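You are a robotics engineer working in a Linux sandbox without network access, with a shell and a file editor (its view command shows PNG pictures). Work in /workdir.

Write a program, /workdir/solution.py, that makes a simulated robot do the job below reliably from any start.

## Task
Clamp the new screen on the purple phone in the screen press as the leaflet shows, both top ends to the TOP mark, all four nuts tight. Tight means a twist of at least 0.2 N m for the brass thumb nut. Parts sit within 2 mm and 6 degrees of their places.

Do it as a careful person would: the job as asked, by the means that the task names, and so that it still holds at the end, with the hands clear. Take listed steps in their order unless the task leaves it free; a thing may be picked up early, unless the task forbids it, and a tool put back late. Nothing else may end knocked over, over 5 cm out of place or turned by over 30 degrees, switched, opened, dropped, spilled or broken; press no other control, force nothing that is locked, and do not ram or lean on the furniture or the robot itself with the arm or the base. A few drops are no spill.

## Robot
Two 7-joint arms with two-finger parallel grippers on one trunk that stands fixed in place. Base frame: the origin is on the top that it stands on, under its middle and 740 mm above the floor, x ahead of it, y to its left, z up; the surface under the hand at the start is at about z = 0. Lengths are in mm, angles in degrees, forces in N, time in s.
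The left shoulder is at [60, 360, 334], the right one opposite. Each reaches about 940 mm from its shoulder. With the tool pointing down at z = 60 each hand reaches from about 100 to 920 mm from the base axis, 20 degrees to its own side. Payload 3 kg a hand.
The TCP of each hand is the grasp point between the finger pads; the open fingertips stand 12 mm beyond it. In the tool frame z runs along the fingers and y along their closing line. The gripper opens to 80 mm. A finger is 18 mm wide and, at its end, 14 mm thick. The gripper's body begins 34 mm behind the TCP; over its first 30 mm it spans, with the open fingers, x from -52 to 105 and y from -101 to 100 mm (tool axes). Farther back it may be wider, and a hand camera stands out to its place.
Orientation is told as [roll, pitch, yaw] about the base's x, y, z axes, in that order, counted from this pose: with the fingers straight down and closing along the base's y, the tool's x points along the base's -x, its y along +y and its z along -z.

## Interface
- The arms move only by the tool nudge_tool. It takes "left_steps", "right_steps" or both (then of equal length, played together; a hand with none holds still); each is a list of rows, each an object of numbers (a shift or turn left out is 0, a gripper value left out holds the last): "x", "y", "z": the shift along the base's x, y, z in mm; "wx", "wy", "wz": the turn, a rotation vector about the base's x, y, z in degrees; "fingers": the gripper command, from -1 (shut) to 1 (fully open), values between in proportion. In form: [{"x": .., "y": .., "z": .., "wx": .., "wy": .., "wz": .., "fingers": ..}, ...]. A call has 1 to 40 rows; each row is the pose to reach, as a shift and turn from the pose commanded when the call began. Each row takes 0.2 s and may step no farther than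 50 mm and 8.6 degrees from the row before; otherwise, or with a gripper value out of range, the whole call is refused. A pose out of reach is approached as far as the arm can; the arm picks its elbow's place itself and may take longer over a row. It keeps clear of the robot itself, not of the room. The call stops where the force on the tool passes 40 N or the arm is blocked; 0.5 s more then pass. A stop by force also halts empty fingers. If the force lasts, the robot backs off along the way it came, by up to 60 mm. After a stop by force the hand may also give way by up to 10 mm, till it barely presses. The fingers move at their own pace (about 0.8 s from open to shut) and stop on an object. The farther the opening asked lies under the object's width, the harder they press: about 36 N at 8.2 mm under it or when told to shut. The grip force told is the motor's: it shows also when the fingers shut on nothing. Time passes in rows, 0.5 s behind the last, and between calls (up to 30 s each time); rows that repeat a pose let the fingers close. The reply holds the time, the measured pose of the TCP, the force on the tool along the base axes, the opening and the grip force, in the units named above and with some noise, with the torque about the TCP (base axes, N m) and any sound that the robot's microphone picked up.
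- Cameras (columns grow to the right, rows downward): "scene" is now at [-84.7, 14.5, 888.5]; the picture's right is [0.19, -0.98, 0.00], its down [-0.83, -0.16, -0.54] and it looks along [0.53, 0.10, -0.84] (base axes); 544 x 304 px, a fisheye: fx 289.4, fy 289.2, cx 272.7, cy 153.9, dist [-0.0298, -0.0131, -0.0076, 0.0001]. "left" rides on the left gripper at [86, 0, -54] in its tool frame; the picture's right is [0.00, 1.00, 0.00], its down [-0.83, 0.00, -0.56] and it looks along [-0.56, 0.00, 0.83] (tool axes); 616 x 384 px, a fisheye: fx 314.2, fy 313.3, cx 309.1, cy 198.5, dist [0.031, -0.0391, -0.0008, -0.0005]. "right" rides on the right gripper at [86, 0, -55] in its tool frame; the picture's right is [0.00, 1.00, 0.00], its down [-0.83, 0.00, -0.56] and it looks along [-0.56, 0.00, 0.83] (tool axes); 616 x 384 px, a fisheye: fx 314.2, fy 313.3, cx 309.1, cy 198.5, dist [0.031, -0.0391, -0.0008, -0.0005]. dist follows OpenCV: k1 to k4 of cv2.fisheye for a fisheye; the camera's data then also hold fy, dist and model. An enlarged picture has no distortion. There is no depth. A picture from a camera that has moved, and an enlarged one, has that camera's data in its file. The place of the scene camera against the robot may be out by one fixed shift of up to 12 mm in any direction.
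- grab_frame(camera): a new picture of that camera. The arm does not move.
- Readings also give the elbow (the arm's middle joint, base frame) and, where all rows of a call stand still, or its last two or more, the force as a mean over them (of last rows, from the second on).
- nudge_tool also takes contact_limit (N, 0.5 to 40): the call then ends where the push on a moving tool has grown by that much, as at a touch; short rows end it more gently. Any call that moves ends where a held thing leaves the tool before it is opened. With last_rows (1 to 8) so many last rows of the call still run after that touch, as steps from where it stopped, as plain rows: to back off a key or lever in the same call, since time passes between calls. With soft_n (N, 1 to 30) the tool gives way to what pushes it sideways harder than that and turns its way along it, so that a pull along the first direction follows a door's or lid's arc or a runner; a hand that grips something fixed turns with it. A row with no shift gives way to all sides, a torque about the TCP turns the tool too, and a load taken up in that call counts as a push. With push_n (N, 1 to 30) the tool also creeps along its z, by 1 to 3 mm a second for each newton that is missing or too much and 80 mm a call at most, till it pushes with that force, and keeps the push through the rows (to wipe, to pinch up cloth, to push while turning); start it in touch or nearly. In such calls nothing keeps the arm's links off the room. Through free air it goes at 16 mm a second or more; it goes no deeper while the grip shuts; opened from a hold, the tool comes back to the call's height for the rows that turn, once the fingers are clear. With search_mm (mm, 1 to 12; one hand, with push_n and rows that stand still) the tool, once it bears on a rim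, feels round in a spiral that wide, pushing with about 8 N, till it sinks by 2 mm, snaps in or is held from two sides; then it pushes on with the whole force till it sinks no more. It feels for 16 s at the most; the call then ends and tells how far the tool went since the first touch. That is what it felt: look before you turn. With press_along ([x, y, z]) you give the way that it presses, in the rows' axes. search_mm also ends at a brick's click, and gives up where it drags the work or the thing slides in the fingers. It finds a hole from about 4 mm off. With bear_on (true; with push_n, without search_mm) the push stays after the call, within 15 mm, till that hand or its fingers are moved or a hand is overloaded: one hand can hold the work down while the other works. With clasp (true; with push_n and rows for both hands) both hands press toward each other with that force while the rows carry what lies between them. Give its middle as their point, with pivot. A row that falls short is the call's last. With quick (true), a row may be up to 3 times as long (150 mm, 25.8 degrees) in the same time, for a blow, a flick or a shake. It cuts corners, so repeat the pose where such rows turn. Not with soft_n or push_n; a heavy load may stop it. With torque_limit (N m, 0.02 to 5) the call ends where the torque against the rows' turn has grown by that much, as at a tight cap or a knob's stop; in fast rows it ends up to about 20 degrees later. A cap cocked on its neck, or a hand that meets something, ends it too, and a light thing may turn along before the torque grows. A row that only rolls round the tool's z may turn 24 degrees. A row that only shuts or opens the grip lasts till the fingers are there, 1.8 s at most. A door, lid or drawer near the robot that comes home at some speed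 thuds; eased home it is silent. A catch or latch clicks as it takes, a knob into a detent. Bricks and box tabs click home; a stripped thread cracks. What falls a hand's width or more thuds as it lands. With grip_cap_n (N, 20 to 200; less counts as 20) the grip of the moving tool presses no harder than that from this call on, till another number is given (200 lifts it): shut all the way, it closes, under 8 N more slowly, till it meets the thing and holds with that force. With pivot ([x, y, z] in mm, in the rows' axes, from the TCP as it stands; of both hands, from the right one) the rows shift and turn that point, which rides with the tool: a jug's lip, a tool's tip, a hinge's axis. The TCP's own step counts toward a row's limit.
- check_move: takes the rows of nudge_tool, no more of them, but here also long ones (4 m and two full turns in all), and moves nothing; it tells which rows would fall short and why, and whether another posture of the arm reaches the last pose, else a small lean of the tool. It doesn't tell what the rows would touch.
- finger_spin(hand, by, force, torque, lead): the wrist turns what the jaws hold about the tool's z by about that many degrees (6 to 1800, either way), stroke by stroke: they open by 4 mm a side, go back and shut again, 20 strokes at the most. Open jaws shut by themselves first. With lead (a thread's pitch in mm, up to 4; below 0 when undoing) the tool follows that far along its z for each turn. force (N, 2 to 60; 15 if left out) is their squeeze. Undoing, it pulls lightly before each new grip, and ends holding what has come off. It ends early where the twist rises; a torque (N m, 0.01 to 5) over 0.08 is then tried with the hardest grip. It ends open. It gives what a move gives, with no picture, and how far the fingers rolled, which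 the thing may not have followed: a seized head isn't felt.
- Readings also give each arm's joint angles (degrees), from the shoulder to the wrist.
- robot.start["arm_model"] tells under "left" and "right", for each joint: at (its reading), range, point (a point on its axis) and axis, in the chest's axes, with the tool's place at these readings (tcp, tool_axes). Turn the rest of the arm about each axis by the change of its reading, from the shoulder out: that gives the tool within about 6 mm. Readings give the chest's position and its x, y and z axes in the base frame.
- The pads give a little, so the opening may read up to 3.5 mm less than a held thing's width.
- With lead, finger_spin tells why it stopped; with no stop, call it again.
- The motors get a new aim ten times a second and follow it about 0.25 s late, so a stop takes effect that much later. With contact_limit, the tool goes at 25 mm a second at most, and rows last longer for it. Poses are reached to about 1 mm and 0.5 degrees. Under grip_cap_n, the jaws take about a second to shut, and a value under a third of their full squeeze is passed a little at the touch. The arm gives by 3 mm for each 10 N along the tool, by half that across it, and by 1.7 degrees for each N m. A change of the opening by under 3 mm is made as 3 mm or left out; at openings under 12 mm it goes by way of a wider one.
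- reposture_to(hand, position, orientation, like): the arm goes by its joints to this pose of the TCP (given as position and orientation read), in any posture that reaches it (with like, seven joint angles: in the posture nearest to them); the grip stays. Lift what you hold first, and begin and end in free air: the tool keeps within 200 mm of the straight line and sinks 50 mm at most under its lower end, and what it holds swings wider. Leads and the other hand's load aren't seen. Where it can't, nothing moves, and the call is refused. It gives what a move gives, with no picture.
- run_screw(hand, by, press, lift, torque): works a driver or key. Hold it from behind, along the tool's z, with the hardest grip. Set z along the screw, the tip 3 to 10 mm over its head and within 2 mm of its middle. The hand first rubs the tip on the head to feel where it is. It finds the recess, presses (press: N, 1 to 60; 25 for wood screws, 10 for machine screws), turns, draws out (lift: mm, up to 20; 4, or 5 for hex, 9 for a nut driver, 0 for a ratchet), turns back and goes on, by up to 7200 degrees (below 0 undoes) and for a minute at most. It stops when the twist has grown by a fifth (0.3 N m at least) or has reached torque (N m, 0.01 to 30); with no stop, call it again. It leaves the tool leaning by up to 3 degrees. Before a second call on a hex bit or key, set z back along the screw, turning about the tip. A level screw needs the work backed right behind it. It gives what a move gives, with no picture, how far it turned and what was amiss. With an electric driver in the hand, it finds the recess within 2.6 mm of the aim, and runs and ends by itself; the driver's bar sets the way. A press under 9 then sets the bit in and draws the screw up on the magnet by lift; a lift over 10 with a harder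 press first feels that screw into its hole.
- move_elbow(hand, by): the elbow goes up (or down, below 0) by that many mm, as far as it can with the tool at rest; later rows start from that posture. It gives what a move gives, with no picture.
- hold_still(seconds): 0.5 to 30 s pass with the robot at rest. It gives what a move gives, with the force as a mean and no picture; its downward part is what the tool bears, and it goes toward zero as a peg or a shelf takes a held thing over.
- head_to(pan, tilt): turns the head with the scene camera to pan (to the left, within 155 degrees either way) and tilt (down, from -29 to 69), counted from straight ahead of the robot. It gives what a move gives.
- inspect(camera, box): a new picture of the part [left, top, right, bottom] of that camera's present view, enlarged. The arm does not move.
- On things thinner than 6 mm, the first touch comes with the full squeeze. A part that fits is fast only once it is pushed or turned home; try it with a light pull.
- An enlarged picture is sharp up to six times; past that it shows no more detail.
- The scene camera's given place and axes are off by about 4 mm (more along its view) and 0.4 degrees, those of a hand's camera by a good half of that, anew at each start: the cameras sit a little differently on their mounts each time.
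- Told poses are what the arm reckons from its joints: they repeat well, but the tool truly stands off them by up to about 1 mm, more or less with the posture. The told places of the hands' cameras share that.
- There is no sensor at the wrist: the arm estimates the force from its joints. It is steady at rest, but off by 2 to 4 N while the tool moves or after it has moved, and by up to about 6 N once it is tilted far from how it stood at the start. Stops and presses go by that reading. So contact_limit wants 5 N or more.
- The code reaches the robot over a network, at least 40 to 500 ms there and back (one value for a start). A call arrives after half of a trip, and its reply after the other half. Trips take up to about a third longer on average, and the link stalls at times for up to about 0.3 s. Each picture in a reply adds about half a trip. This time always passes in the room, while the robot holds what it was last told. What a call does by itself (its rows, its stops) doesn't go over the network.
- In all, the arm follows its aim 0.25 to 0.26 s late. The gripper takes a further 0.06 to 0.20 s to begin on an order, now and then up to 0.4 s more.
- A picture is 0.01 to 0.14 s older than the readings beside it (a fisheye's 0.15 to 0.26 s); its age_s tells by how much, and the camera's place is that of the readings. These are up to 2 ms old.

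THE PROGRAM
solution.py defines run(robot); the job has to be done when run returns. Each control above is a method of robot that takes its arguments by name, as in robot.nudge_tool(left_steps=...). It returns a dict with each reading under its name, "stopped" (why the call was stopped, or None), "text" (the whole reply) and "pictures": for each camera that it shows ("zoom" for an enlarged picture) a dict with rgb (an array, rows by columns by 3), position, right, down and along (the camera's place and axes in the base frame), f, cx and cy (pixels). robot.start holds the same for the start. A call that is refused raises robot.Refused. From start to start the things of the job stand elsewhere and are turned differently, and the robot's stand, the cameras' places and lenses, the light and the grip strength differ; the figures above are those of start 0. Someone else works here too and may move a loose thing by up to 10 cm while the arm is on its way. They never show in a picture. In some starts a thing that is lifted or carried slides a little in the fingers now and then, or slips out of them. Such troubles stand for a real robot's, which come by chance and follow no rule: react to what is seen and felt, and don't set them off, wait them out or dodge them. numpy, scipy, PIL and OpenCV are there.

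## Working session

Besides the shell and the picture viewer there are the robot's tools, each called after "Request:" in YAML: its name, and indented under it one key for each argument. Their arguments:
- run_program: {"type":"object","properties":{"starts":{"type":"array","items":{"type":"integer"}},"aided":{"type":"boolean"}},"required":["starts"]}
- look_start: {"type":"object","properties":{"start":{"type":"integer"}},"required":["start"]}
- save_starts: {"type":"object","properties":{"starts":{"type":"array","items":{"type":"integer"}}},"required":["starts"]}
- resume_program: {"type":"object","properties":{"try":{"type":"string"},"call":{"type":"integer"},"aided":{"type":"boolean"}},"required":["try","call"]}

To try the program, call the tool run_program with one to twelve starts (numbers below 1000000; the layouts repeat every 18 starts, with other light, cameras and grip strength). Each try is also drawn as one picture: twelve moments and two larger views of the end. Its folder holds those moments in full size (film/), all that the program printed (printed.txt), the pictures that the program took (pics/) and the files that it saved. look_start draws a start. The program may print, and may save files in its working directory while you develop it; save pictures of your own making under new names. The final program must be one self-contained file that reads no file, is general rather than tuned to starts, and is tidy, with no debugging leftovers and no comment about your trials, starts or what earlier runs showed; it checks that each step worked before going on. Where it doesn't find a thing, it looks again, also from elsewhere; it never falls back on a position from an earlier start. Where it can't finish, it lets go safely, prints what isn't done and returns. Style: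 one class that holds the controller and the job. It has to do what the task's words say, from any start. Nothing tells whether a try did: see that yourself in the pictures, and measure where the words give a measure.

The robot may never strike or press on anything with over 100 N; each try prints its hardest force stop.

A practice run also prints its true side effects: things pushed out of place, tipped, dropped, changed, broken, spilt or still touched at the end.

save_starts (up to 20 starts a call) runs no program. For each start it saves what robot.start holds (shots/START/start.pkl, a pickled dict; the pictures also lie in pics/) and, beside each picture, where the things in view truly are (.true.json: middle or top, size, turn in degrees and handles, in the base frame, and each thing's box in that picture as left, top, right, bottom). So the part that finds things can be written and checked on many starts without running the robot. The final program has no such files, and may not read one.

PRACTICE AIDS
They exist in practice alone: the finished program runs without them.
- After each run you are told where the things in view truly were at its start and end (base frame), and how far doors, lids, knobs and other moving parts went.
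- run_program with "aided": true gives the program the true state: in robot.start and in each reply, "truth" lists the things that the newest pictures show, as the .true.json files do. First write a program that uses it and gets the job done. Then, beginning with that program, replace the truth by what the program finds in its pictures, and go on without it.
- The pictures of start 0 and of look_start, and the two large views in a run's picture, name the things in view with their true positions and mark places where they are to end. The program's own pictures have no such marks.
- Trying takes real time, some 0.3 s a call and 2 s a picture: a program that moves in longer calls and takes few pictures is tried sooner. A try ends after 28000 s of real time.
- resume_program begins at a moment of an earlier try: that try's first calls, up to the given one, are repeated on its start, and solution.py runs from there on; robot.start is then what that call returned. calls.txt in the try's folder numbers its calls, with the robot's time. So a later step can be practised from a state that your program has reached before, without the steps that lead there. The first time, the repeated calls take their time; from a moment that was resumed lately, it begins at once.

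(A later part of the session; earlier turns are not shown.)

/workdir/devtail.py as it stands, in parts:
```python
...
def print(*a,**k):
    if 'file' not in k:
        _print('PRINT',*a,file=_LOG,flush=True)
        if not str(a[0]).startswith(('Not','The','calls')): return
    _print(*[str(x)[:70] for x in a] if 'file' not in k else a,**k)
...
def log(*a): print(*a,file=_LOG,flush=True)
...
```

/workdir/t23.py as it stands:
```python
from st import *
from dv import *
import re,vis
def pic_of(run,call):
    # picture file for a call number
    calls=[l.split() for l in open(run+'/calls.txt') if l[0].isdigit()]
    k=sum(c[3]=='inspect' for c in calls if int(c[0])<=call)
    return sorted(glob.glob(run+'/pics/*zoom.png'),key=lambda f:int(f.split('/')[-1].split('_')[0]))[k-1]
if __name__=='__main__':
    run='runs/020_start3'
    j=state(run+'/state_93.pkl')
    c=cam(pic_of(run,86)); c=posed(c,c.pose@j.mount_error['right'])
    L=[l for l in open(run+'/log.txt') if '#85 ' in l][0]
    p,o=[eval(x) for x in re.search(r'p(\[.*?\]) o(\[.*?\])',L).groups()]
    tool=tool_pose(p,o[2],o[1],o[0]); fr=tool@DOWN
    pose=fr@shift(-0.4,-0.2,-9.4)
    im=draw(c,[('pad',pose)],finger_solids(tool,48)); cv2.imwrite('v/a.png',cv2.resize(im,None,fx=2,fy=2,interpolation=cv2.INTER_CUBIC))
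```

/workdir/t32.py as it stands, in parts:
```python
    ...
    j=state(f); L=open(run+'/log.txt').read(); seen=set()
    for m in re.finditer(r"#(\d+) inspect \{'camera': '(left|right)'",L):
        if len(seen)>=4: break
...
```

Request:
run_program:
  starts: [0,1,2,3,5,8,11,14,16,17]
  aided: true

```text
start 0: the program ran to its end; ended at 380 s after 226 calls; force stops 0; side effects: none; picture: runs/023_start0/film.png
truly, at the start (base frame, mm): purple phone body middle [273.0, 220.0, 14.0], turned -88.0 degrees; replacement screen middle [358.0, 220.0, 11.0], turned -92.0 degrees; yellow pressure pad middle [452.0, 258.0, 8.0], turned -113.0 degrees; red clamp bar middle [123.0, -22.0, 5.0], turned -178.0 degrees; red clamp bar middle [303.0, -220.0, 8.0], turned -88.0 degrees; white stop sleeve middle [487.0, 81.0, 14.0], turned -26.0 degrees; thick washer middle [268.0, -280.0, 12.0], turned -90.0 degrees; white stop sleeve middle [494.0, 129.0, 14.0], turned -91.0 degrees; thick washer middle [268.0, -325.0, 12.0], turned -90.0 degrees; white stop sleeve middle [470.0, 34.0, 14.0], turned 81.0 degrees; thick washer middle [328.0, -280.0, 12.0], turned -90.0 degrees; white stop sleeve middle [418.0, -2.0, 14.0], turned -176.0 degrees; thick washer middle [328.0, -325.0, 12.0], turned -90.0 degrees; brass thumb nut middle [355.0, -149.0, 11.0], turned 3.0 degrees; brass thumb nut middle [493.0, -113.0, 11.0], turned 77.0 degrees; brass thumb nut middle [383.0, -360.0, 9.0], turned 103.0 degrees
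truly, at the end (base frame, mm): purple phone body middle [420.0, 123.0, 12.0], turned -95.0 degrees; replacement screen middle [352.0, 218.0, 11.0], turned -86.0 degrees; yellow pressure pad middle [452.0, 258.0, 8.0], turned -113.0 degrees; red clamp bar middle [123.0, -22.0, 5.0], turned -178.0 degrees; red clamp bar middle [303.0, -220.0, 8.0], turned -88.0 degrees; white stop sleeve middle [487.0, 81.0, 14.0], turned -26.0 degrees; thick washer middle [268.0, -280.0, 12.0], turned -90.0 degrees; white stop sleeve middle [494.0, 129.0, 14.0], turned -91.0 degrees; thick washer middle [268.0, -325.0, 12.0], turned -90.0 degrees; white stop sleeve middle [470.0, 34.0, 14.0], turned 81.0 degrees; thick washer middle [328.0, -280.0, 12.0], turned -90.0 degrees; white stop sleeve middle [418.0, -2.0, 14.0], turned -176.0 degrees; thick washer middle [328.0, -325.0, 12.0], turned -90.0 degrees; brass thumb nut middle [355.0, -149.0, 11.0], turned 3.0 degrees; brass thumb nut middle [493.0, -113.0, 11.0], turned 77.0 degrees; brass thumb nut middle [383.0, -360.0, 9.0], turned 103.0 degrees
Not done: fit the phone (1), fit the screen (1), fit the pad (1)
calls {'calls': 226, 'pics': 44} cpu 198 real 887

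start 1: the program ran to its end; ended at 420 s after 271 calls; force stops 0; side effects: none; picture: runs/023_start1/film.png
truly, at the start (base frame, mm): purple phone body middle [223.0, 170.0, 14.0], turned -88.0 degrees; replacement screen middle [308.0, 170.0, 11.0], turned -92.0 degrees; yellow pressure pad middle [424.0, 240.0, 8.0], turned -146.0 degrees; red clamp bar middle [220.0, -206.0, 8.0], turned -104.0 degrees; red clamp bar middle [253.0, -270.0, 8.0], turned -88.0 degrees; white stop sleeve middle [427.0, -1.0, 14.0], turned 175.0 degrees; thick washer middle [218.0, -330.0, 12.0], turned -90.0 degrees; white stop sleeve middle [428.0, -180.0, 14.0], turned -32.0 degrees; thick washer middle [218.0, -375.0, 12.0], turned -90.0 degrees; white stop sleeve middle [365.0, -71.0, 14.0], turned 89.0 degrees; thick washer middle [278.0, -330.0, 12.0], turned -90.0 degrees; white stop sleeve middle [444.0, 26.0, 14.0], turned 1.0 degrees; thick washer middle [278.0, -375.0, 12.0], turned -90.0 degrees; brass thumb nut middle [441.0, -257.0, 11.0], turned 58.0 degrees; brass thumb nut middle [377.0, -152.0, 11.0], turned 72.0 degrees; brass thumb nut middle [349.0, -307.0, 11.0], turned 10.0 degrees
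truly, at the end (base frame, mm): purple phone body middle [263.0, -65.0, 21.0], turned -90.0 degrees; replacement screen middle [263.0, -65.0, 26.0], turned -90.0 degrees; yellow pressure pad middle [263.0, -64.0, 32.0], turned -90.0 degrees; red clamp bar middle [220.0, -206.0, 8.0], turned -104.0 degrees; red clamp bar middle [253.0, -270.0, 8.0], turned -88.0 degrees; white stop sleeve middle [427.0, -1.0, 14.0], turned 175.0 degrees; thick washer middle [218.0, -330.0, 12.0], turned -90.0 degrees; white stop sleeve middle [428.0, -180.0, 14.0], turned -32.0 degrees; thick washer middle [218.0, -375.0, 12.0], turned -90.0 degrees; white stop sleeve middle [365.0, -71.0, 14.0], turned 89.0 degrees; thick washer middle [278.0, -330.0, 12.0], turned -90.0 degrees; white stop sleeve middle [444.0, 26.0, 14.0], turned 1.0 degrees; thick washer middle [278.0, -375.0, 12.0], turned -90.0 degrees; brass thumb nut middle [441.0, -257.0, 11.0], turned 58.0 degrees; brass thumb nut middle [377.0, -152.0, 11.0], turned 72.0 degrees; brass thumb nut middle [349.0, -307.0, 11.0], turned 10.0 degrees
The screen is clamped and all four nuts are tight.
calls {'calls': 271, 'pics': 51} cpu 60 real 801

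start 2: the program ran to its end; ended at 586 s after 365 calls; force stops 0; side effects: none; picture: runs/023_start2/film.png
truly, at the start (base frame, mm): purple phone body middle [223.0, 270.0, 14.0], turned -88.0 degrees; replacement screen middle [308.0, 270.0, 11.0], turned -92.0 degrees; yellow pressure pad middle [423.0, 330.0, 8.0], turned 86.0 degrees; red clamp bar middle [253.0, -115.0, 8.0], turned -90.0 degrees; red clamp bar middle [134.0, -183.0, 7.0], turned -64.0 degrees; white stop sleeve middle [390.0, 23.0, 14.0], turned 180.0 degrees; thick washer middle [218.0, -230.0, 12.0], turned -90.0 degrees; white stop sleeve middle [442.0, 154.0, 14.0], turned 49.0 degrees; thick washer middle [218.0, -275.0, 12.0], turned -90.0 degrees; white stop sleeve middle [382.0, 78.0, 14.0], turned 132.0 degrees; thick washer middle [278.0, -230.0, 12.0], turned -90.0 degrees; white stop sleeve middle [468.0, 251.0, 7.0], turned -82.0 degrees; thick washer middle [278.0, -275.0, 12.0], turned -90.0 degrees; brass thumb nut middle [366.0, -103.0, 11.0], turned 48.0 degrees; brass thumb nut middle [440.0, -78.0, 11.0], turned -89.0 degrees; brass thumb nut middle [330.0, -269.0, 11.0], turned 160.0 degrees
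truly, at the end (base frame, mm): purple phone body middle [263.0, 35.0, 21.0], turned -90.0 degrees; replacement screen middle [263.0, 35.0, 26.0], turned -90.0 degrees; yellow pressure pad middle [264.0, 36.0, 32.0], turned 90.0 degrees; red clamp bar middle [253.0, -115.0, 8.0], turned -90.0 degrees; red clamp bar middle [134.0, -183.0, 7.0], turned -64.0 degrees; white stop sleeve middle [390.0, 23.0, 14.0], turned 180.0 degrees; thick washer middle [218.0, -230.0, 12.0], turned -90.0 degrees; white stop sleeve middle [442.0, 154.0, 14.0], turned 49.0 degrees; thick washer middle [218.0, -275.0, 12.0], turned -90.0 degrees; white stop sleeve middle [382.0, 78.0, 14.0], turned 132.0 degrees; thick washer middle [278.0, -230.0, 12.0], turned -90.0 degrees; white stop sleeve middle [468.0, 251.0, 7.0], turned -82.0 degrees; thick washer middle [278.0, -275.0, 12.0], turned -90.0 degrees; brass thumb nut middle [366.0, -103.0, 11.0], turned 48.0 degrees; brass thumb nut middle [440.0, -78.0, 11.0], turned -89.0 degrees; brass thumb nut middle [330.0, -269.0, 11.0], turned 160.0 degrees
The screen is clamped and all four nuts are tight.
calls {'calls': 365, 'pics': 69} cpu 141 real 1230

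start 3: the program ran to its end; ended at 419 s after 275 calls; force stops 0; side effects: none; picture: runs/023_start3/film.png
truly, at the start (base frame, mm): purple phone body middle [223.0, 270.0, 14.0], turned -88.0 degrees; replacement screen middle [308.0, 270.0, 11.0], turned -92.0 degrees; yellow pressure pad middle [404.0, 318.0, 8.0], turned 85.0 degrees; red clamp bar middle [253.0, -115.0, 8.0], turned -90.0 degrees; red clamp bar middle [77.0, -115.0, 5.0], turned 139.0 degrees; white stop sleeve middle [442.0, -15.0, 14.0], turned 105.0 degrees; thick washer middle [218.0, -230.0, 12.0], turned -90.0 degrees; white stop sleeve middle [436.0, 114.0, 14.0], turned -169.0 degrees; thick washer middle [218.0, -275.0, 12.0], turned -90.0 degrees; white stop sleeve middle [279.0, -183.0, 14.0], turned 173.0 degrees; thick washer middle [278.0, -230.0, 12.0], turned -90.0 degrees; white stop sleeve middle [434.0, 22.0, 14.0], turned 82.0 degrees; thick washer middle [278.0, -275.0, 12.0], turned -90.0 degrees; brass thumb nut middle [352.0, 165.0, 11.0], turned 171.0 degrees; brass thumb nut middle [403.0, -151.0, 11.0], turned 74.0 degrees; brass thumb nut middle [422.0, -265.0, 11.0], turned 148.0 degrees
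truly, at the end (base frame, mm): purple phone body middle [263.0, 35.0, 21.0], turned -90.0 degrees; replacement screen middle [263.0, 35.0, 26.0], turned -90.0 degrees; yellow pressure pad middle [263.0, 35.0, 32.0], turned 90.0 degrees; red clamp bar middle [253.0, -115.0, 8.0], turned -90.0 degrees; red clamp bar middle [77.0, -115.0, 5.0], turned 139.0 degrees; white stop sleeve middle [442.0, -15.0, 14.0], turned 105.0 degrees; thick washer middle [218.0, -230.0, 12.0], turned -90.0 degrees; white stop sleeve middle [436.0, 114.0, 14.0], turned -169.0 degrees; thick washer middle [218.0, -275.0, 12.0], turned -90.0 degrees; white stop sleeve middle [278.0, -182.0, 14.0], turned 172.0 degrees; thick washer middle [278.0, -230.0, 12.0], turned -90.0 degrees; white stop sleeve middle [434.0, 22.0, 14.0], turned 82.0 degrees; thick washer middle [278.0, -275.0, 12.0], turned -90.0 degrees; brass thumb nut middle [352.0, 165.0, 11.0], turned 171.0 degrees; brass thumb nut middle [403.0, -151.0, 11.0], turned 74.0 degrees; brass thumb nut middle [422.0, -265.0, 11.0], turned 148.0 degrees
The screen is clamped and all four nuts are tight.
calls {'calls': 275, 'pics': 51} cpu 80 real 829

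start 5: the program ran to its end; ended at 510 s after 306 calls; force stops 0; side effects: none; picture: runs/023_start5/film.png
truly, at the start (base frame, mm): purple phone body middle [223.0, 270.0, 14.0], turned -88.0 degrees; replacement screen middle [308.0, 270.0, 11.0], turned -92.0 degrees; yellow pressure pad middle [393.0, 270.0, 8.0], turned -87.0 degrees; red clamp bar middle [233.0, -102.0, 8.0], turned 95.0 degrees; red clamp bar middle [204.0, -172.0, 8.0], turned -105.0 degrees; white stop sleeve middle [372.0, 145.0, 14.0], turned 61.0 degrees; thick washer middle [218.0, -230.0, 12.0], turned -90.0 degrees; white stop sleeve middle [461.0, 228.0, 7.0], turned -99.0 degrees; thick washer middle [218.0, -275.0, 12.0], turned -90.0 degrees; white stop sleeve middle [361.0, -135.0, 14.0], turned -102.0 degrees; thick washer middle [278.0, -230.0, 12.0], turned -90.0 degrees; white stop sleeve middle [360.0, 66.0, 14.0], turned 86.0 degrees; thick washer middle [278.0, -275.0, 12.0], turned -90.0 degrees; brass thumb nut middle [420.0, -103.0, 11.0], turned -136.0 degrees; brass thumb nut middle [442.0, -52.0, 11.0], turned -15.0 degrees; brass thumb nut middle [333.0, -234.0, 11.0], turned 150.0 degrees
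truly, at the end (base frame, mm): purple phone body middle [263.0, 35.0, 21.0], turned -90.0 degrees; replacement screen middle [114.0, 81.0, 1.0], turned -90.0 degrees; yellow pressure pad middle [393.0, 270.0, 8.0], turned -87.0 degrees; red clamp bar middle [233.0, -102.0, 8.0], turned 95.0 degrees; red clamp bar middle [204.0, -172.0, 8.0], turned -105.0 degrees; white stop sleeve middle [372.0, 145.0, 14.0], turned 61.0 degrees; thick washer middle [218.0, -230.0, 12.0], turned -90.0 degrees; white stop sleeve middle [461.0, 228.0, 7.0], turned -99.0 degrees; thick washer middle [218.0, -275.0, 12.0], turned -90.0 degrees; white stop sleeve middle [361.0, -135.0, 14.0], turned -102.0 degrees; thick washer middle [278.0, -230.0, 12.0], turned -90.0 degrees; white stop sleeve middle [360.0, 66.0, 14.0], turned 86.0 degrees; thick washer middle [278.0, -275.0, 12.0], turned -90.0 degrees; brass thumb nut middle [420.0, -103.0, 11.0], turned -136.0 degrees; brass thumb nut middle [442.0, -52.0, 11.0], turned -15.0 degrees; brass thumb nut middle [333.0, -234.0, 11.0], turned 150.0 degrees
Not done: fit the screen (1), fit the pad (1)
calls {'calls': 306, 'pics': 57} cpu 172 real 1062

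start 8: the program ran to its end; ended at 1340 s after 686 calls; force stops 0; side effects: none; picture: runs/023_start8/film.png
truly, at the start (base frame, mm): purple phone body middle [273.0, 270.0, 14.0], turned -88.0 degrees; replacement screen middle [358.0, 270.0, 11.0], turned -92.0 degrees; yellow pressure pad middle [443.0, 270.0, 8.0], turned -87.0 degrees; red clamp bar middle [303.0, -115.0, 8.0], turned -90.0 degrees; red clamp bar middle [103.0, -105.0, 5.0], turned 177.0 degrees; white stop sleeve middle [482.0, 132.0, 14.0], turned -18.0 degrees; thick washer middle [268.0, -230.0, 12.0], turned -90.0 degrees; white stop sleeve middle [435.0, 97.0, 14.0], turned 14.0 degrees; thick washer middle [268.0, -275.0, 12.0], turned -90.0 degrees; white stop sleeve middle [481.0, 64.0, 14.0], turned 127.0 degrees; thick washer middle [328.0, -230.0, 12.0], turned -90.0 degrees; white stop sleeve middle [418.0, -51.0, 14.0], turned 149.0 degrees; thick washer middle [328.0, -275.0, 12.0], turned -90.0 degrees; brass thumb nut middle [409.0, -92.0, 11.0], turned -15.0 degrees; brass thumb nut middle [462.0, -121.0, 11.0], turned -76.0 degrees; brass thumb nut middle [469.0, -262.0, 11.0], turned -16.0 degrees
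truly, at the end (base frame, mm): purple phone body middle [313.0, 36.0, 21.0], turned -90.0 degrees; replacement screen middle [313.0, 36.0, 26.0], turned -90.0 degrees; yellow pressure pad middle [313.0, 36.0, 32.0], turned -90.0 degrees; red clamp bar middle [303.0, -115.0, 8.0], turned -90.0 degrees; red clamp bar middle [103.0, -105.0, 5.0], turned 177.0 degrees; white stop sleeve middle [482.0, 132.0, 14.0], turned -18.0 degrees; thick washer middle [268.0, -230.0, 12.0], turned -90.0 degrees; white stop sleeve middle [435.0, 97.0, 14.0], turned 14.0 degrees; thick washer middle [268.0, -275.0, 12.0], turned -90.0 degrees; white stop sleeve middle [481.0, 64.0, 14.0], turned 127.0 degrees; thick washer middle [328.0, -230.0, 12.0], turned -90.0 degrees; white stop sleeve middle [418.0, -51.0, 14.0], turned 149.0 degrees; thick washer middle [328.0, -275.0, 12.0], turned -90.0 degrees; brass thumb nut middle [409.0, -92.0, 11.0], turned -15.0 degrees; brass thumb nut middle [462.0, -121.0, 11.0], turned -76.0 degrees; brass thumb nut middle [469.0, -262.0, 11.0], turned -16.0 degrees
The screen is clamped and all four nuts are tight.
calls {'calls': 686, 'pics': 160} cpu 515 real 2849

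start 11: the program ran to its end; ended at 517 s after 318 calls; force stops 0; side effects: none; picture: runs/023_start11/film.png
truly, at the start (base frame, mm): purple phone body middle [223.0, 270.0, 14.0], turned -88.0 degrees; replacement screen middle [308.0, 270.0, 11.0], turned -92.0 degrees; yellow pressure pad middle [393.0, 270.0, 8.0], turned -87.0 degrees; red clamp bar middle [139.0, -49.0, 13.0], turned -1.0 degrees; red clamp bar middle [165.0, -191.0, 8.0], turned -10.0 degrees; white stop sleeve middle [363.0, -60.0, 14.0], turned -103.0 degrees; white stop sleeve middle [430.0, 182.0, 14.0], turned -150.0 degrees; white stop sleeve middle [413.0, -102.0, 14.0], turned 11.0 degrees; thick washer middle [278.0, -230.0, 12.0], turned -90.0 degrees; white stop sleeve middle [347.0, -112.0, 14.0], turned -71.0 degrees; thick washer middle [278.0, -275.0, 12.0], turned -90.0 degrees; brass thumb nut middle [415.0, 115.0, 11.0], turned 16.0 degrees; brass thumb nut middle [426.0, 29.0, 11.0], turned 94.0 degrees; brass thumb nut middle [339.0, -246.0, 11.0], turned -64.0 degrees; brass thumb nut middle [455.0, -252.0, 8.0], turned -59.0 degrees; screen press leaflet middle [561.0, 48.0, 133.0], turned -90.0 degrees
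truly, at the end (base frame, mm): purple phone body middle [263.0, 35.0, 21.0], turned -90.0 degrees; replacement screen middle [263.0, 35.0, 26.0], turned -90.0 degrees; yellow pressure pad middle [263.0, 35.0, 32.0], turned -90.0 degrees; red clamp bar middle [139.0, -49.0, 13.0], turned -1.0 degrees; red clamp bar middle [165.0, -191.0, 8.0], turned -10.0 degrees; white stop sleeve middle [363.0, -60.0, 14.0], turned -103.0 degrees; thick washer middle [218.0, -230.0, 12.0], turned -90.0 degrees; white stop sleeve middle [430.0, 182.0, 14.0], turned -150.0 degrees; thick washer middle [218.0, -275.0, 12.0], turned -90.0 degrees; white stop sleeve middle [413.0, -102.0, 14.0], turned 11.0 degrees; thick washer middle [278.0, -230.0, 12.0], turned -90.0 degrees; white stop sleeve middle [347.0, -112.0, 14.0], turned -71.0 degrees; thick washer middle [278.0, -275.0, 12.0], turned -90.0 degrees; brass thumb nut middle [415.0, 115.0, 11.0], turned 16.0 degrees; brass thumb nut middle [426.0, 29.0, 11.0], turned 94.0 degrees; brass thumb nut middle [339.0, -246.0, 11.0], turned -64.0 degrees
The screen is clamped and all four nuts are tight.
calls {'calls': 318, 'pics': 55} cpu 92 real 1005

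start 14: the program ran to its end; ended at 1907 s after 1378 calls; force stops 0; side effects: none; picture: runs/023_start14/film.png
truly, at the start (base frame, mm): purple phone body middle [223.0, 270.0, 14.0], turned -88.0 degrees; replacement screen middle [308.0, 270.0, 11.0], turned -92.0 degrees; yellow pressure pad middle [440.0, 323.0, 8.0], turned -98.0 degrees; red clamp bar middle [253.0, -115.0, 8.0], turned -90.0 degrees; red clamp bar middle [253.0, -170.0, 8.0], turned -88.0 degrees; white stop sleeve middle [429.0, 115.0, 14.0], turned -123.0 degrees; thick washer middle [218.0, -230.0, 12.0], turned -90.0 degrees; white stop sleeve middle [459.0, 15.0, 7.0], turned -92.0 degrees; thick washer middle [218.0, -275.0, 12.0], turned -90.0 degrees; white stop sleeve middle [446.0, 224.0, 14.0], turned -135.0 degrees; thick washer middle [278.0, -230.0, 12.0], turned -90.0 degrees; white stop sleeve middle [382.0, 127.0, 14.0], turned -142.0 degrees; thick washer middle [278.0, -275.0, 12.0], turned -90.0 degrees; brass thumb nut middle [378.0, -115.0, 11.0], turned -90.0 degrees; brass thumb nut middle [411.0, -156.0, 11.0], turned 9.0 degrees; brass thumb nut middle [318.0, -241.0, 11.0], turned -82.0 degrees
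truly, at the end (base frame, mm): purple phone body middle [264.0, 38.0, 21.0], turned -90.0 degrees; replacement screen middle [265.0, 38.0, 26.0], turned -90.0 degrees; yellow pressure pad middle [264.0, 39.0, 32.0], turned -90.0 degrees; red clamp bar middle [253.0, -115.0, 8.0], turned -90.0 degrees; red clamp bar middle [253.0, -170.0, 8.0], turned -88.0 degrees; white stop sleeve middle [429.0, 115.0, 14.0], turned -123.0 degrees; thick washer middle [218.0, -230.0, 12.0], turned -90.0 degrees; white stop sleeve middle [460.0, 15.0, 7.0], turned -91.0 degrees; thick washer middle [218.0, -275.0, 12.0], turned -90.0 degrees; white stop sleeve middle [446.0, 224.0, 14.0], turned -135.0 degrees; thick washer middle [278.0, -230.0, 12.0], turned -90.0 degrees; white stop sleeve middle [382.0, 127.0, 14.0], turned -142.0 degrees; thick washer middle [278.0, -275.0, 12.0], turned -90.0 degrees; brass thumb nut middle [378.0, -115.0, 11.0], turned -90.0 degrees; brass thumb nut middle [411.0, -156.0, 11.0], turned 9.0 degrees; brass thumb nut middle [319.0, -238.0, 11.0], turned -81.0 degrees
The screen is clamped and all four nuts are tight.
calls {'calls': 1377, 'pics': 331} cpu 399 real 4602

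start 16: the program ran to its end; ended at 465 s after 270 calls; force stops 0; side effects: none; picture: runs/023_start16/film.png
truly, at the start (base frame, mm): purple phone body middle [273.0, 270.0, 14.0], turned -88.0 degrees; replacement screen middle [358.0, 270.0, 11.0], turned -92.0 degrees; yellow pressure pad middle [443.0, 270.0, 8.0], turned -87.0 degrees; red clamp bar middle [254.0, -118.0, 8.0], turned 88.0 degrees; red clamp bar middle [303.0, -170.0, 8.0], turned -88.0 degrees; white stop sleeve middle [480.0, -60.0, 14.0], turned -132.0 degrees; thick washer middle [268.0, -230.0, 12.0], turned -90.0 degrees; white stop sleeve middle [410.0, -143.0, 14.0], turned 124.0 degrees; thick washer middle [268.0, -275.0, 12.0], turned -90.0 degrees; white stop sleeve middle [413.0, -46.0, 14.0], turned 79.0 degrees; thick washer middle [328.0, -230.0, 12.0], turned -90.0 degrees; white stop sleeve middle [424.0, 172.0, 14.0], turned 174.0 degrees; thick washer middle [328.0, -275.0, 12.0], turned -90.0 degrees; brass thumb nut middle [479.0, -183.0, 11.0], turned 114.0 degrees; brass thumb nut middle [371.0, -116.0, 11.0], turned -69.0 degrees; brass thumb nut middle [430.0, -314.0, 10.0], turned -78.0 degrees
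truly, at the end (base frame, mm): purple phone body middle [287.0, -9.0, 41.0], turned -90.0 degrees; replacement screen middle [358.0, 270.0, 11.0], turned -92.0 degrees; yellow pressure pad middle [443.0, 270.0, 8.0], turned -87.0 degrees; red clamp bar middle [254.0, -118.0, 8.0], turned 88.0 degrees; red clamp bar middle [303.0, -170.0, 8.0], turned -88.0 degrees; white stop sleeve middle [480.0, -60.0, 14.0], turned -132.0 degrees; thick washer middle [268.0, -230.0, 12.0], turned -90.0 degrees; white stop sleeve middle [410.0, -143.0, 14.0], turned 124.0 degrees; thick washer middle [268.0, -275.0, 12.0], turned -90.0 degrees; white stop sleeve middle [413.0, -46.0, 14.0], turned 79.0 degrees; thick washer middle [328.0, -230.0, 12.0], turned -90.0 degrees; white stop sleeve middle [424.0, 172.0, 14.0], turned 174.0 degrees; thick washer middle [328.0, -275.0, 12.0], turned -90.0 degrees; brass thumb nut middle [479.0, -183.0, 11.0], turned 114.0 degrees; brass thumb nut middle [371.0, -116.0, 11.0], turned -69.0 degrees; brass thumb nut middle [430.0, -314.0, 10.0], turned -78.0 degrees
Not done: fit the phone (1), fit the screen (1), fit the pad (1)
calls {'calls': 270, 'pics': 48} cpu 227 real 1074

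start 17: the program ran to its end; ended at 511 s after 311 calls; force stops 0; side effects: none; picture: runs/023_start17/film.png
truly, at the start (base frame, mm): purple phone body middle [223.0, 270.0, 14.0], turned -88.0 degrees; replacement screen middle [308.0, 270.0, 11.0], turned -92.0 degrees; yellow pressure pad middle [393.0, 270.0, 8.0], turned -87.0 degrees; red clamp bar middle [203.0, -99.0, 8.0], turned 85.0 degrees; red clamp bar middle [121.0, 126.0, 5.0], turned 4.0 degrees; white stop sleeve middle [424.0, 86.0, 14.0], turned 155.0 degrees; thick washer middle [218.0, -230.0, 12.0], turned -90.0 degrees; white stop sleeve middle [368.0, -84.0, 14.0], turned 158.0 degrees; thick washer middle [218.0, -275.0, 12.0], turned -90.0 degrees; white stop sleeve middle [405.0, 190.0, 14.0], turned -14.0 degrees; thick washer middle [278.0, -230.0, 12.0], turned -90.0 degrees; white stop sleeve middle [367.0, -30.0, 14.0], turned -10.0 degrees; thick washer middle [278.0, -275.0, 12.0], turned -90.0 degrees; brass thumb nut middle [418.0, 5.0, 11.0], turned -29.0 degrees; brass thumb nut middle [315.0, -117.0, 11.0], turned -29.0 degrees; brass thumb nut middle [426.0, -244.0, 11.0], turned -161.0 degrees
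truly, at the end (base frame, mm): purple phone body middle [263.0, 35.0, 21.0], turned -90.0 degrees; replacement screen middle [263.0, 35.0, 26.0], turned -90.0 degrees; yellow pressure pad middle [263.0, 36.0, 32.0], turned -90.0 degrees; red clamp bar middle [203.0, -99.0, 8.0], turned 85.0 degrees; red clamp bar middle [121.0, 126.0, 5.0], turned 4.0 degrees; white stop sleeve middle [424.0, 86.0, 14.0], turned 155.0 degrees; thick washer middle [218.0, -230.0, 12.0], turned -90.0 degrees; white stop sleeve middle [368.0, -84.0, 14.0], turned 158.0 degrees; thick washer middle [218.0, -275.0, 12.0], turned -90.0 degrees; white stop sleeve middle [405.0, 190.0, 14.0], turned -14.0 degrees; thick washer middle [278.0, -230.0, 12.0], turned -90.0 degrees; white stop sleeve middle [367.0, -30.0, 14.0], turned -10.0 degrees; thick washer middle [278.0, -275.0, 12.0], turned -90.0 degrees; brass thumb nut middle [418.0, 5.0, 11.0], turned -29.0 degrees; brass thumb nut middle [315.0, -117.0, 11.0], turned -29.0 degrees; brass thumb nut middle [426.0, -244.0, 11.0], turned -161.0 degrees
The screen is clamped and all four nuts are tight.
calls {'calls': 311, 'pics': 64} cpu 122 real 1077
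```

```bash
cd /workdir; cat > summ.py <<'E'
import sys,glob,re
for d in sorted(glob.glob('runs/%s_start*'%sys.argv[1]),key=lambda d:int(d.split('start')[1])):
    if len(sys.argv)>2 and d.split('start')[1] not in sys.argv[2:]: continue
    try: L=open(d+'/log.txt').read().split('\n')
    except Exception: print(d,'no log'); continue
    step='';out=[]
    for i,l in enumerate(L):
        if l.startswith('=====') and 'recover' not in l and 'lambda' not in l: step=re.sub(r"array|[\[\]\(\)' ]|install|\.",'',l[6:].replace(' call ','@'))
        if 'test drop' in l or 'TESTDROP' in l or 'is clamped' in l: continue
        if l.startswith('PRINT') and 'calls' not in l or 'Error' in l: out.append((i+1,step,re.sub(r'was stopped in row \d+ | hand\)','',l[6:110].replace('; the commanded pose','|').split('|')[0])))
        if l.startswith('LANDED'): out.append((i+1,'',re.sub(r'\.0|,','',l[7:])))
    print(d.split('/')[1]); 
    prev=None;n=0;seen={}
    for i,step,k in out:
        key=re.sub(r'[-\d. ]','',k)
        seen[key]=seen.get(key,0)+1
        if k!=prev and (seen[key]<=3 or not step and seen[key]<=7): print('  L%d %s %s'%(i,step,k))
        prev=k
    print('   ',{k[:25]:v for k,v in seen.items() if v>3})
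E
python summ.py 023 | cut -c1-150
```

```text
023_start0
  L84  phone 1 1 [([-73 -12 12] 18)] | [([-75 -12 11] 18 np.float64(0.99))]
  L94 phone,0,0@26 ish DRAG phone [301.39  58.61  29.62] yaw -90.0 tilt 19.6
  L95 phone,0,0@26 there is no way to take the phone
  L102 phone,0,0@26 ish DRAG phone [301.56  58.43  29.4 ] yaw -90.0 tilt 19.7
  L103 phone,0,0@26 there is no way to take the phone
  L110 phone,0,0@26 ish DRAG phone [301.48  58.39  29.56] yaw -90.0 tilt 19.6
  L111 phone,0,0@26 there is no way to take the phone
  L208  phone 1 1 [([-138 107 -4] 9)] | [([-142 109 -11] 9 np.float64(0.92))]
  L440 phone,0,0@26 Not done: fit the phone (1), fit the screen (1), fit the pad (1)
    {'ishDRAGphone[]yawtilt': 27, 'thereisnowaytotakethephon': 27}
023_start1
  L86  phone 1 1 [([-43 -9 14] 8)] | [([-42 -9 13] 7 np.float64(0.98))]
  L126  phone 1 1 [([-30 -8 12] 7)] | [([-29 -8 12] 7 np.float64(0.99))]
  L198  screen 1 1 [([-147 28 -2] 3)] | [([-148 28 -6] 0 np.float64(1))]
  L237  screen 1 1 [([-130 26 4] 9)] | [([-132 26 2] 9 np.float64(1))]
  L277  screen 1 1 [([-123 25 2] 12)] | [([-124 26 -1] 12 np.float64(13))]
  L353  pad 1 1 [([-35 17 16] 1)] | [([-35 17 15] 0 np.float64(19))]
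  L412  pad 1 1 [([-53 22 16] 2)] | [([-53 22 15] 0 np.float64(17))]
    {}
023_start2
  L88  phone 1 1 [([-112 -22 6] 14)] | [([-111 -23 7] 14 np.float64(0.93))]
  L127  phone 1 1 [([-85 -13 12] 18)] | [([-85 -14 10] 19 np.float64(0.97))]
  L205  screen 1 1 [([-41 8 12] 3)] | [([-43 7 9] 0 np.float64(1))]
  L228 screen,0,0@93 a move (right: the held thing left the tool
  L244  screen 1 1 [([-41 8 12] 3)] | [([-42 7 9] 0 np.float64(11))]
  L265 screen,0,0@93 a move (right: the held thing left the tool
  L282  screen 1 1 [([-41 13 12] 3)] | [([-42 12 9] 0 np.float64(0.99))]
  L304 screen,0,0@93 a move (right: the held thing left the tool
  L321  screen 1 1 [([-42 6 12] 2)] | [([-43 5 8] 4 np.float64(0.93))]
  L334 screen,0,0@93 there is no free way for the right hand
  L415  screen 1 1 [([-30 16 12] 2)] | [([-31 15 9] 0 np.float64(0.99))]
  L453  screen 1 1 [([-27 14 12] 2)] | [([-28 13 9] 0 np.float64(1))]
  L526  pad 1 1 [([-75 72 2] 16)] | [([-75 72 2] 16 np.float64(0.98))]
  L575  pad 1 1 [([-65 41 30] 39)] | [([-63 41 30] 34 np.float64(0.87))]
  L600 pad,0,0@283 the pad is not where it was
    {'screen[([])]|[([]npfloat(': 6}
023_start3
  L89  phone 1 1 [([-47 -8 14] 8)] | [([-47 -7 14] 9 np.float64(11))]
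  L130  phone 1 1 [([-23 -3 12] 6)] | [([-23 -2 10] 6 np.float64(12))]
  L205  screen 1 1 [([-83 11 8] 18)] | [([-84 13 7] 17 np.float64(11))]
  L271  screen 1 1 [([111 13 6] 8)] | [([111 14 7] 10 np.float64(0.99))]
  L310  screen 1 1 [([87 9 10] 10)] | [([87 11 10] 10 np.float64(0.98))]
  L379  pad 1 1 [([-123 54 8] 15)] | [([-123 56 8] 15 np.float64(16))]
  L416  pad 1 1 [([-101 43 8] 19)] | [([-102 45 7] 18 np.float64(13))]
    {}
023_start5
  L93  phone 1 1 [([-38 -8 14] 7)] | [([-38 -8 14] 7 np.float64(1))]
  L136  phone 1 1 [([-29 -7 12] 7)] | [([-30 -7 11] 7 np.float64(0.97))]
  L211  screen 1 1 [([-49 10 12] 3)] | [([-51 10 11] 3 np.float64(0.99))]
  L255 screen,0,0@99 a move (right: the held thing left the tool
  L265  screen 1 1 [([-46 -150 -16] 0)] | [([-47 -150 -16] 0 np.float64(14))]
  L288 screen,0,0@99 ish DRAG screen [113.52  81.57   1.  ] yaw -90.4 tilt 0.0
  L289 screen,0,0@99 there is no way to take the screen
  L296 screen,0,0@99 ish DRAG screen [113.71  81.76   1.  ] yaw -90.4 tilt 0.0
  L297 screen,0,0@99 there is no way to take the screen
  L304 screen,0,0@99 ish DRAG screen [113.67  81.58   1.  ] yaw -90.4 tilt 0.0
  L305 screen,0,0@99 there is no way to take the screen
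  L496 screen,0,0@99 Not done: fit the screen (1), fit the pad (1)
    {'ishDRAGscreen[]yawtilt': 26, 'thereisnowaytotakethescre': 26}
023_start8
  L81  phone 1 1 [([-234 -41 -2] 0)] | [([-234 -40 -2] 0 np.float64(0.94))]
  L113  phone 1 1 [([-138 -24 0] 3)] | [([-145 -24 -10] 0 np.float64(0.94))]
  L188  screen 1 1 [([-156 28 -4] 3)] | [([-157 29 -5] 0 np.float64(11))]
  L232  screen 1 1 [([-13 3 12] 2)] | [([29 -33 1] 19 np.float64(0.86))]
  L242 screen,0,0@88 ish DRAG screen [279.73   6.2   15.6 ] yaw -89.2 tilt 18.2
  L243 screen,0,0@88 there is no way to take the screen
  L259 screen,0,0@88 the screen is not where it was
  L380  screen 0 1 [([-13 3 12] 2)] | []
  L502 screen,0,0@88 the screen is not where it was
  L621  screen 1 1 [([-13 3 12] 2)] | [([-8 2 2] 8 np.float64(0.78))]
  L739  screen 1 1 [([-13 3 12] 2)] | [([28 35 -3] 16 np.float64(0.87))]
  L800  screen 1 1 [([-10 2 12] 2)] | [([-10 1 9] 0 np.float64(1))]
  L950 screen,0,0@88 the screen does not go down to its seat
  L972 screen,0,0@88 ish DRAG screen [313.86  43.61  17.53] yaw -91.3 tilt 12.4
  L973 screen,0,0@88 there is no way to take the screen
  L990 screen,0,0@88 a move (left: the held thing left the tool
  L1008  screen 1 1 [([-8 1 12] 2)] | [([-10 -1 7] 8 np.float64(0.96))]
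  L1157 screen,0,0@88 the screen does not go down to its seat
  L1213  pad 1 1 [([-143 74 0] 12)] | [([-145 73 2] 3 np.float64(15))]
  L1261  pad 1 1 [([-109 63 2] 10)] | [([-109 62 0] 9 np.float64(0.99))]
    {'screen[([])]|[([]npfloat(': 6, 'thescreenisnotwhereitwas': 5}
023_start11
  L90  phone 1 1 [([-57 -9 16] 9)] | [([-56 -9 16] 8 np.float64(0.95))]
  L131  phone 1 1 [([-53 -8 14] 9)] | [([-52 -8 16] 8 np.float64(0.97))]
  L205  screen 1 1 [([-154 29 -4] 3)] | [([-156 29 -6] 0 np.float64(12))]
  L294  screen 1 1 [([147 13 -0] 10)] | [([65 5 14] 3 np.float64(0.86))]
  L310 screen,0,0@95 the screen is not where it was
  L357  screen 1 1 [([93 -3 6] 16)] | [([94 -3 5] 16 np.float64(12))]
  L443  pad 1 1 [([-145 80 -0] 10)] | [([-148 81 -6] 3 np.float64(0.91))]
  L487  pad 1 1 [([-41 21 16] 1)] | [([-42 21 15] 0 np.float64(17))]
    {}
023_start14
  L91  phone 1 1 [([-49 -8 14] 8)] | [([-49 -8 14] 8 np.float64(0.97))]
  L132  phone 1 1 [([-32 -4 12] 7)] | [([-31 -4 12] 7 np.float64(1))]
  L210  screen 1 1 [([-36 6 12] 2)] | [([62 -22 9] 19 np.float64(0.81))]
  L228 screen,0,0@100 the screen is not where it was
  L262 screen,0,0@100 a move (right: the held thing left the tool
  L278  screen 1 1 [([-37 1 12] 2)] | [([-38 1 9] 0 np.float64(0.97))]
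  L316  screen 1 1 [([-22 -1 16] 3)] | [([63 -34 -4] 9 np.float64(0.81))]
  L340 screen,0,0@100 the screen is not where it was
  L375  screen 1 1 [([-0 -0 14] 6)] | [([63 -30 -7] 10 np.float64(0.83))]
  L542 screen,0,0@100 the screen does not go down to its seat
  L914 screen,0,0@100 row 1 steps farther than a row can; nothing moved
  L1554 screen,0,0@100 a move (right: the held thing left the tool
  L1569  screen 1 1 [([-2 0 14] 5)] | [([5 1 4] 21 np.float64(0.79))]
  L1600 screen,0,0@100 the screen has moved
  L1855 screen,0,0@100 ish PRESS MOVED [263.  35.] [264.  38.]
  L1928  pad 1 1 [([-49 27 29] 40)] | [([-48 27 27] 39 np.float64(0.88))]
  L1980 pad,0,0@1035 a move (right: the held thing left the tool
  L1993  pad 1 1 [([-161 116 -8] 0)] | [([-160 116 -8] 0 np.float64(0.97))]
  L2029  pad 1 1 [([-45 25 27] 33)] | [([-45 27 23] 18 np.float64(0.9))]
  L2053 pad,0,0@1035 the pad is not in the fingers
  L2070  pad 1 1 [([-45 25 27] 33)] | [([-46 27 15] 4 np.float64(0.89))]
  L2093 pad,0,0@1035 the pad is not in the fingers
  L2109  pad 1 1 [([-43 33 31] 46)] | [([-49 37 -11] 10 np.float64(0.83))]
  L2126 pad,0,0@1035 the pad is not where it was
  L2211 pad,0,0@1035 ish DRAG pad [277.08  74.17   7.83] yaw 91.1 tilt 14.4
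  L2212 pad,0,0@1035 there is no way to take the pad
  L2355 pad,0,0@1035 ish DRAG pad [284.13  79.     8.33] yaw 90.8 tilt 8.0
  L2356 pad,0,0@1035 there is no way to take the pad
    {'screen[([])]|[([]npfloat(': 5, 'thescreenisnotwhereitwas': 5, 'thescreendoesnotgodowntoi': 8, 'pad[([])]|[([]npfloat())]': 5, 'thepadisnotwherei
023_start16
  L87  phone 1 1 [([-48 -8 13] 8)] | [([-47 -8 14] 8 np.float64(0.99))]
  L184  phone 1 1 [([44 -26 24] 44)] | [([44 -27 23] 44 np.float64(0.89))]
  L199 phone,0,0@26 ish DRAG phone [285.72  -8.84  40.94] yaw -90.6 tilt 42.9
  L200 phone,0,0@26 there is no way to take the phone
  L208 phone,0,0@26 ish DRAG phone [285.54  -8.99  40.78] yaw -90.6 tilt 42.9
  L209 phone,0,0@26 there is no way to take the phone
  L218 phone,0,0@26 ish DRAG phone [285.77  -9.05  40.91] yaw -90.6 tilt 42.8
  L219 phone,0,0@26 there is no way to take the phone
  L457 phone,0,0@26 Not done: fit the phone (1), fit the screen (1), fit the pad (1)
    {'ishDRAGphone[]yawtilt': 27, 'thereisnowaytotakethephon': 27}
023_start17
  L82  phone 1 1 [([-144 -25 -0] 3)] | [([-150 -26 -10] 0 np.float64(0.95))]
  L123  phone 1 1 [([-128 -21 4] 12)] | [([-132 -22 -4] 11 np.float64(0.92))]
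  L200  screen 1 1 [([-43 9 12] 3)] | [([29 -35 -6] 20 np.float64(0.9))]
  L221 screen,0,0@93 the screen is not where it was
  L284  screen 1 1 [([-30 6 12] 2)] | [([63 -26 -5] 4 np.float64(0.86))]
  L306 screen,0,0@93 the screen is not where it was
  L416  screen 1 1 [([-27 6 12] 2)] | [([31 -33 2] 19 np.float64(0.84))]
  L509  pad 1 1 [([-237 132 -8] 0)] | [([-237 131 -8] 0 np.float64(17))]
  L549  pad 1 1 [([-110 62 2] 10)] | [([-112 62 -3] 9 np.float64(0.97))]
    {'thescreenisnotwhereitwas': 6}
```

```bash
cd /workdir && cat > t38.py <<'E'
from t35 import *
import sys
def near_call(run,line):
    L=open(run+'/log.txt').read().split('\n')
    for l in L[line::-1]:
        m=re.match(r"   #(\d+) inspect",l)
        if m: return int(m.group(1))
ims=[]
for a in sys.argv[2:]:
    s,line=a.split(':'); run='runs/%s_start%s'%(sys.argv[1],s); n=near_call(run,int(line)-1)
    c=cam(pic_of(run,n)); im=np.clip(c.image[...,::-1]*(110/c.image.mean()),0,255).astype(np.uint8); im=cv2.resize(im,(440,440)); cv2.putText(im,'%s #%d'%(a,n),(5,20),0,.7,(0,0,255),2); ims.append(im)
while len(ims)>3 and len(ims)%3: ims.append(ims[0]*0)
cv2.imwrite('v/a.png',np.vstack([np.hstack(ims[i:i+3]) for i in range(0,len(ims),3)]))
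E
python t38.py 023 0:84 0:208 0:430 16:184 16:199 5:288; sed -n 180,215p runs/023_start0/log.txt | cut -c1-200
```

```text
  fit sight_again phone 0.81 d[-0.02  0.07 -0.07] r[ 0.01 -0.    0.01]
   #108 t150 nudge_tool r {'contact_limit': 8} p[448.2, 163.1, 23.1] o[0.3, -6.1, 89.8] F[0.5, -0.6, -0.2] w71.1 g0 el[222, -135, 507] q7=-45 q4=105 q3=-1
FELT d[ 0.17 -0.27 -0.25] r[-0.26  0.22  0.14]
   #109 t152 nudge_tool r {'grip_cap_n': 200} p[448.3, 163.1, 23.1] o[0.2, -6.2, 89.8] F[0.5, -0.6, -0.3] w63.6 g36 el[222, -136, 507] q7=-45 q4=105 q3=-1
   #110 t154 nudge_tool r  p[447.8, 163.5, 58.7] o[0.2, -6.2, 89.8] F[0.4, -1.7, -1.5] w63.6 g36 el[214, -147, 529] q7=-45 q4=107 q3=-2
   #111 t156 nudge_tool r  p[358.7, 44.1, 99.8] o[0.2, -1.8, 89.8] F[0.7, -0.9, -0.7] w77.4 g0 el[156, -222, 614] q7=-40 q4=138 q3=-3
      TEXT ['heard: thud']
   #112 t158 hold_still r  p[358.7, 44.2, 99.7] o[0.2, -1.7, 89.8] F[0.5, -1.1, -0.7] w77.4 g0 el[156, -222, 614] q7=-40 q4=138 q3=-3
PRINT-ish TESTDROP phone
PRINT test drop
===== recover call 112
   #113 t159 nudge_tool r  p[358.7, 44.2, 99.7] o[0.2, -1.7, 89.8] F[0.4, -1.0, -0.8] w77.4 g0 el[156, -222, 614] q7=-40 q4=138 q3=-3
   #115 t161 nudge_tool r  p[358.5, 44.0, 125.3] o[0.2, -1.7, 89.8] F[0.7, -1.4, -1.5] w77.4 g0 el[146, -238, 624] q7=-40 q4=138 q3=-3
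   #117 t162 nudge_tool r  p[358.5, 44.4, 169.8] o[0.1, -0.3, 90.2] F[-0.1, 0.0, -0.2] w77.4 g0 el[130, -262, 638] q7=-37 q4=137 q3=-3
   #118 inspect {'camera': 'right', 'box': [115, 0, 499, 384]}
STOCK 5.1s 
     phone [422.28 126.93   5.75] yaw -95.0 tilt 9.3 0.92 TRUE [420.0, 123.0, 12.0] yaw -95.0 tilt 9 
     screen [352.54 218.78  11.  ] yaw -85.6 tilt 0.0 1.00 TRUE [352.0, 218.0, 11.0] yaw -86.0 tilt 0 
     pad [452.49 258.2    8.  ] yaw 67.0 tilt 0.0 0.96 TRUE [452.0, 258.0, 8.0] yaw -113.0 tilt 0 
     sleeve [503.86 140.25   2.72] yaw -146.4 tilt 7.4 0.92 TRUE [494.0, 129.0, 14.0] yaw -91.0 tilt 0 
     sleeve [487.53  81.1   14.  ] yaw 41.6 tilt 0.0 0.93 TRUE [487.0, 81.0, 14.0] yaw -26.0 tilt 0 
     sleeve [418.73  -1.76  14.  ] yaw -171.0 tilt 0.0 0.95 TRUE [418.0, -2.0, 14.0] yaw -176.0 tilt 0 
     sleeve [470.81  34.38  14.  ] yaw -120.9 tilt 0.0 0.98 TRUE [470.0, 34.0, 14.0] yaw 81.0 tilt 0 
     washer [231.4  152.47  20.1 ] yaw -179.1 tilt 55.6 0.93 TRUE [268.0, -280.0, 12.0] yaw -90.0 tilt 0 
     washer [288.74 164.74  19.63] yaw 91.8 tilt 46.8 1.01 TRUE [268.0, -280.0, 12.0] yaw -90.0 tilt 0 
     washer [274.06 158.63  25.68] yaw 90.0 tilt 46.8 1.02 TRUE [268.0, -280.0, 12.0] yaw -90.0 tilt 0 
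     washer [225.66 134.13  11.94] yaw -179.7 tilt 58.8 1.04 TRUE [268.0, -280.0, 12.0] yaw -90.0 tilt 0
COMB 0.0s
LANDED phone 1 1 [([-138.0, 107.0, -4.0], 9)] | [([-142.0, 109.0, -11.0], 9, np.float64(0.92))]
   #120 t171 nudge_tool r  p[313.0, -15.1, 135.8] o[-0.1, -0.1, -179.8] F[1.0, -0.3, 0.3] w77.4 g0 el[115, -287, 648] q7=-127 q4=151 q3=4
   #121 inspect {'camera': 'right', 'box': [125, 0, 490, 365]}
  fit sight_press press 0.89 d[ 0.18  0.1  -0.33] r[ 0.03 -0.07 -0.04]
PRESS d[ 0.18  0.1  -0.33] r[ 0.03 -0.07 -0.04]
SEAT phone None
   #123 t174 nudge_tool r  p[422.1, 126.6, 125.6] o[-0.1, -0.1, -179.8] F[-0.6, -0.1, -1.1] w77.4 g0 el[185, -187, 581] q7=-128 q4=115 q3=-1
   #124 inspect {'camera': 'right', 'box': [161, 8, 453, 300]}
```

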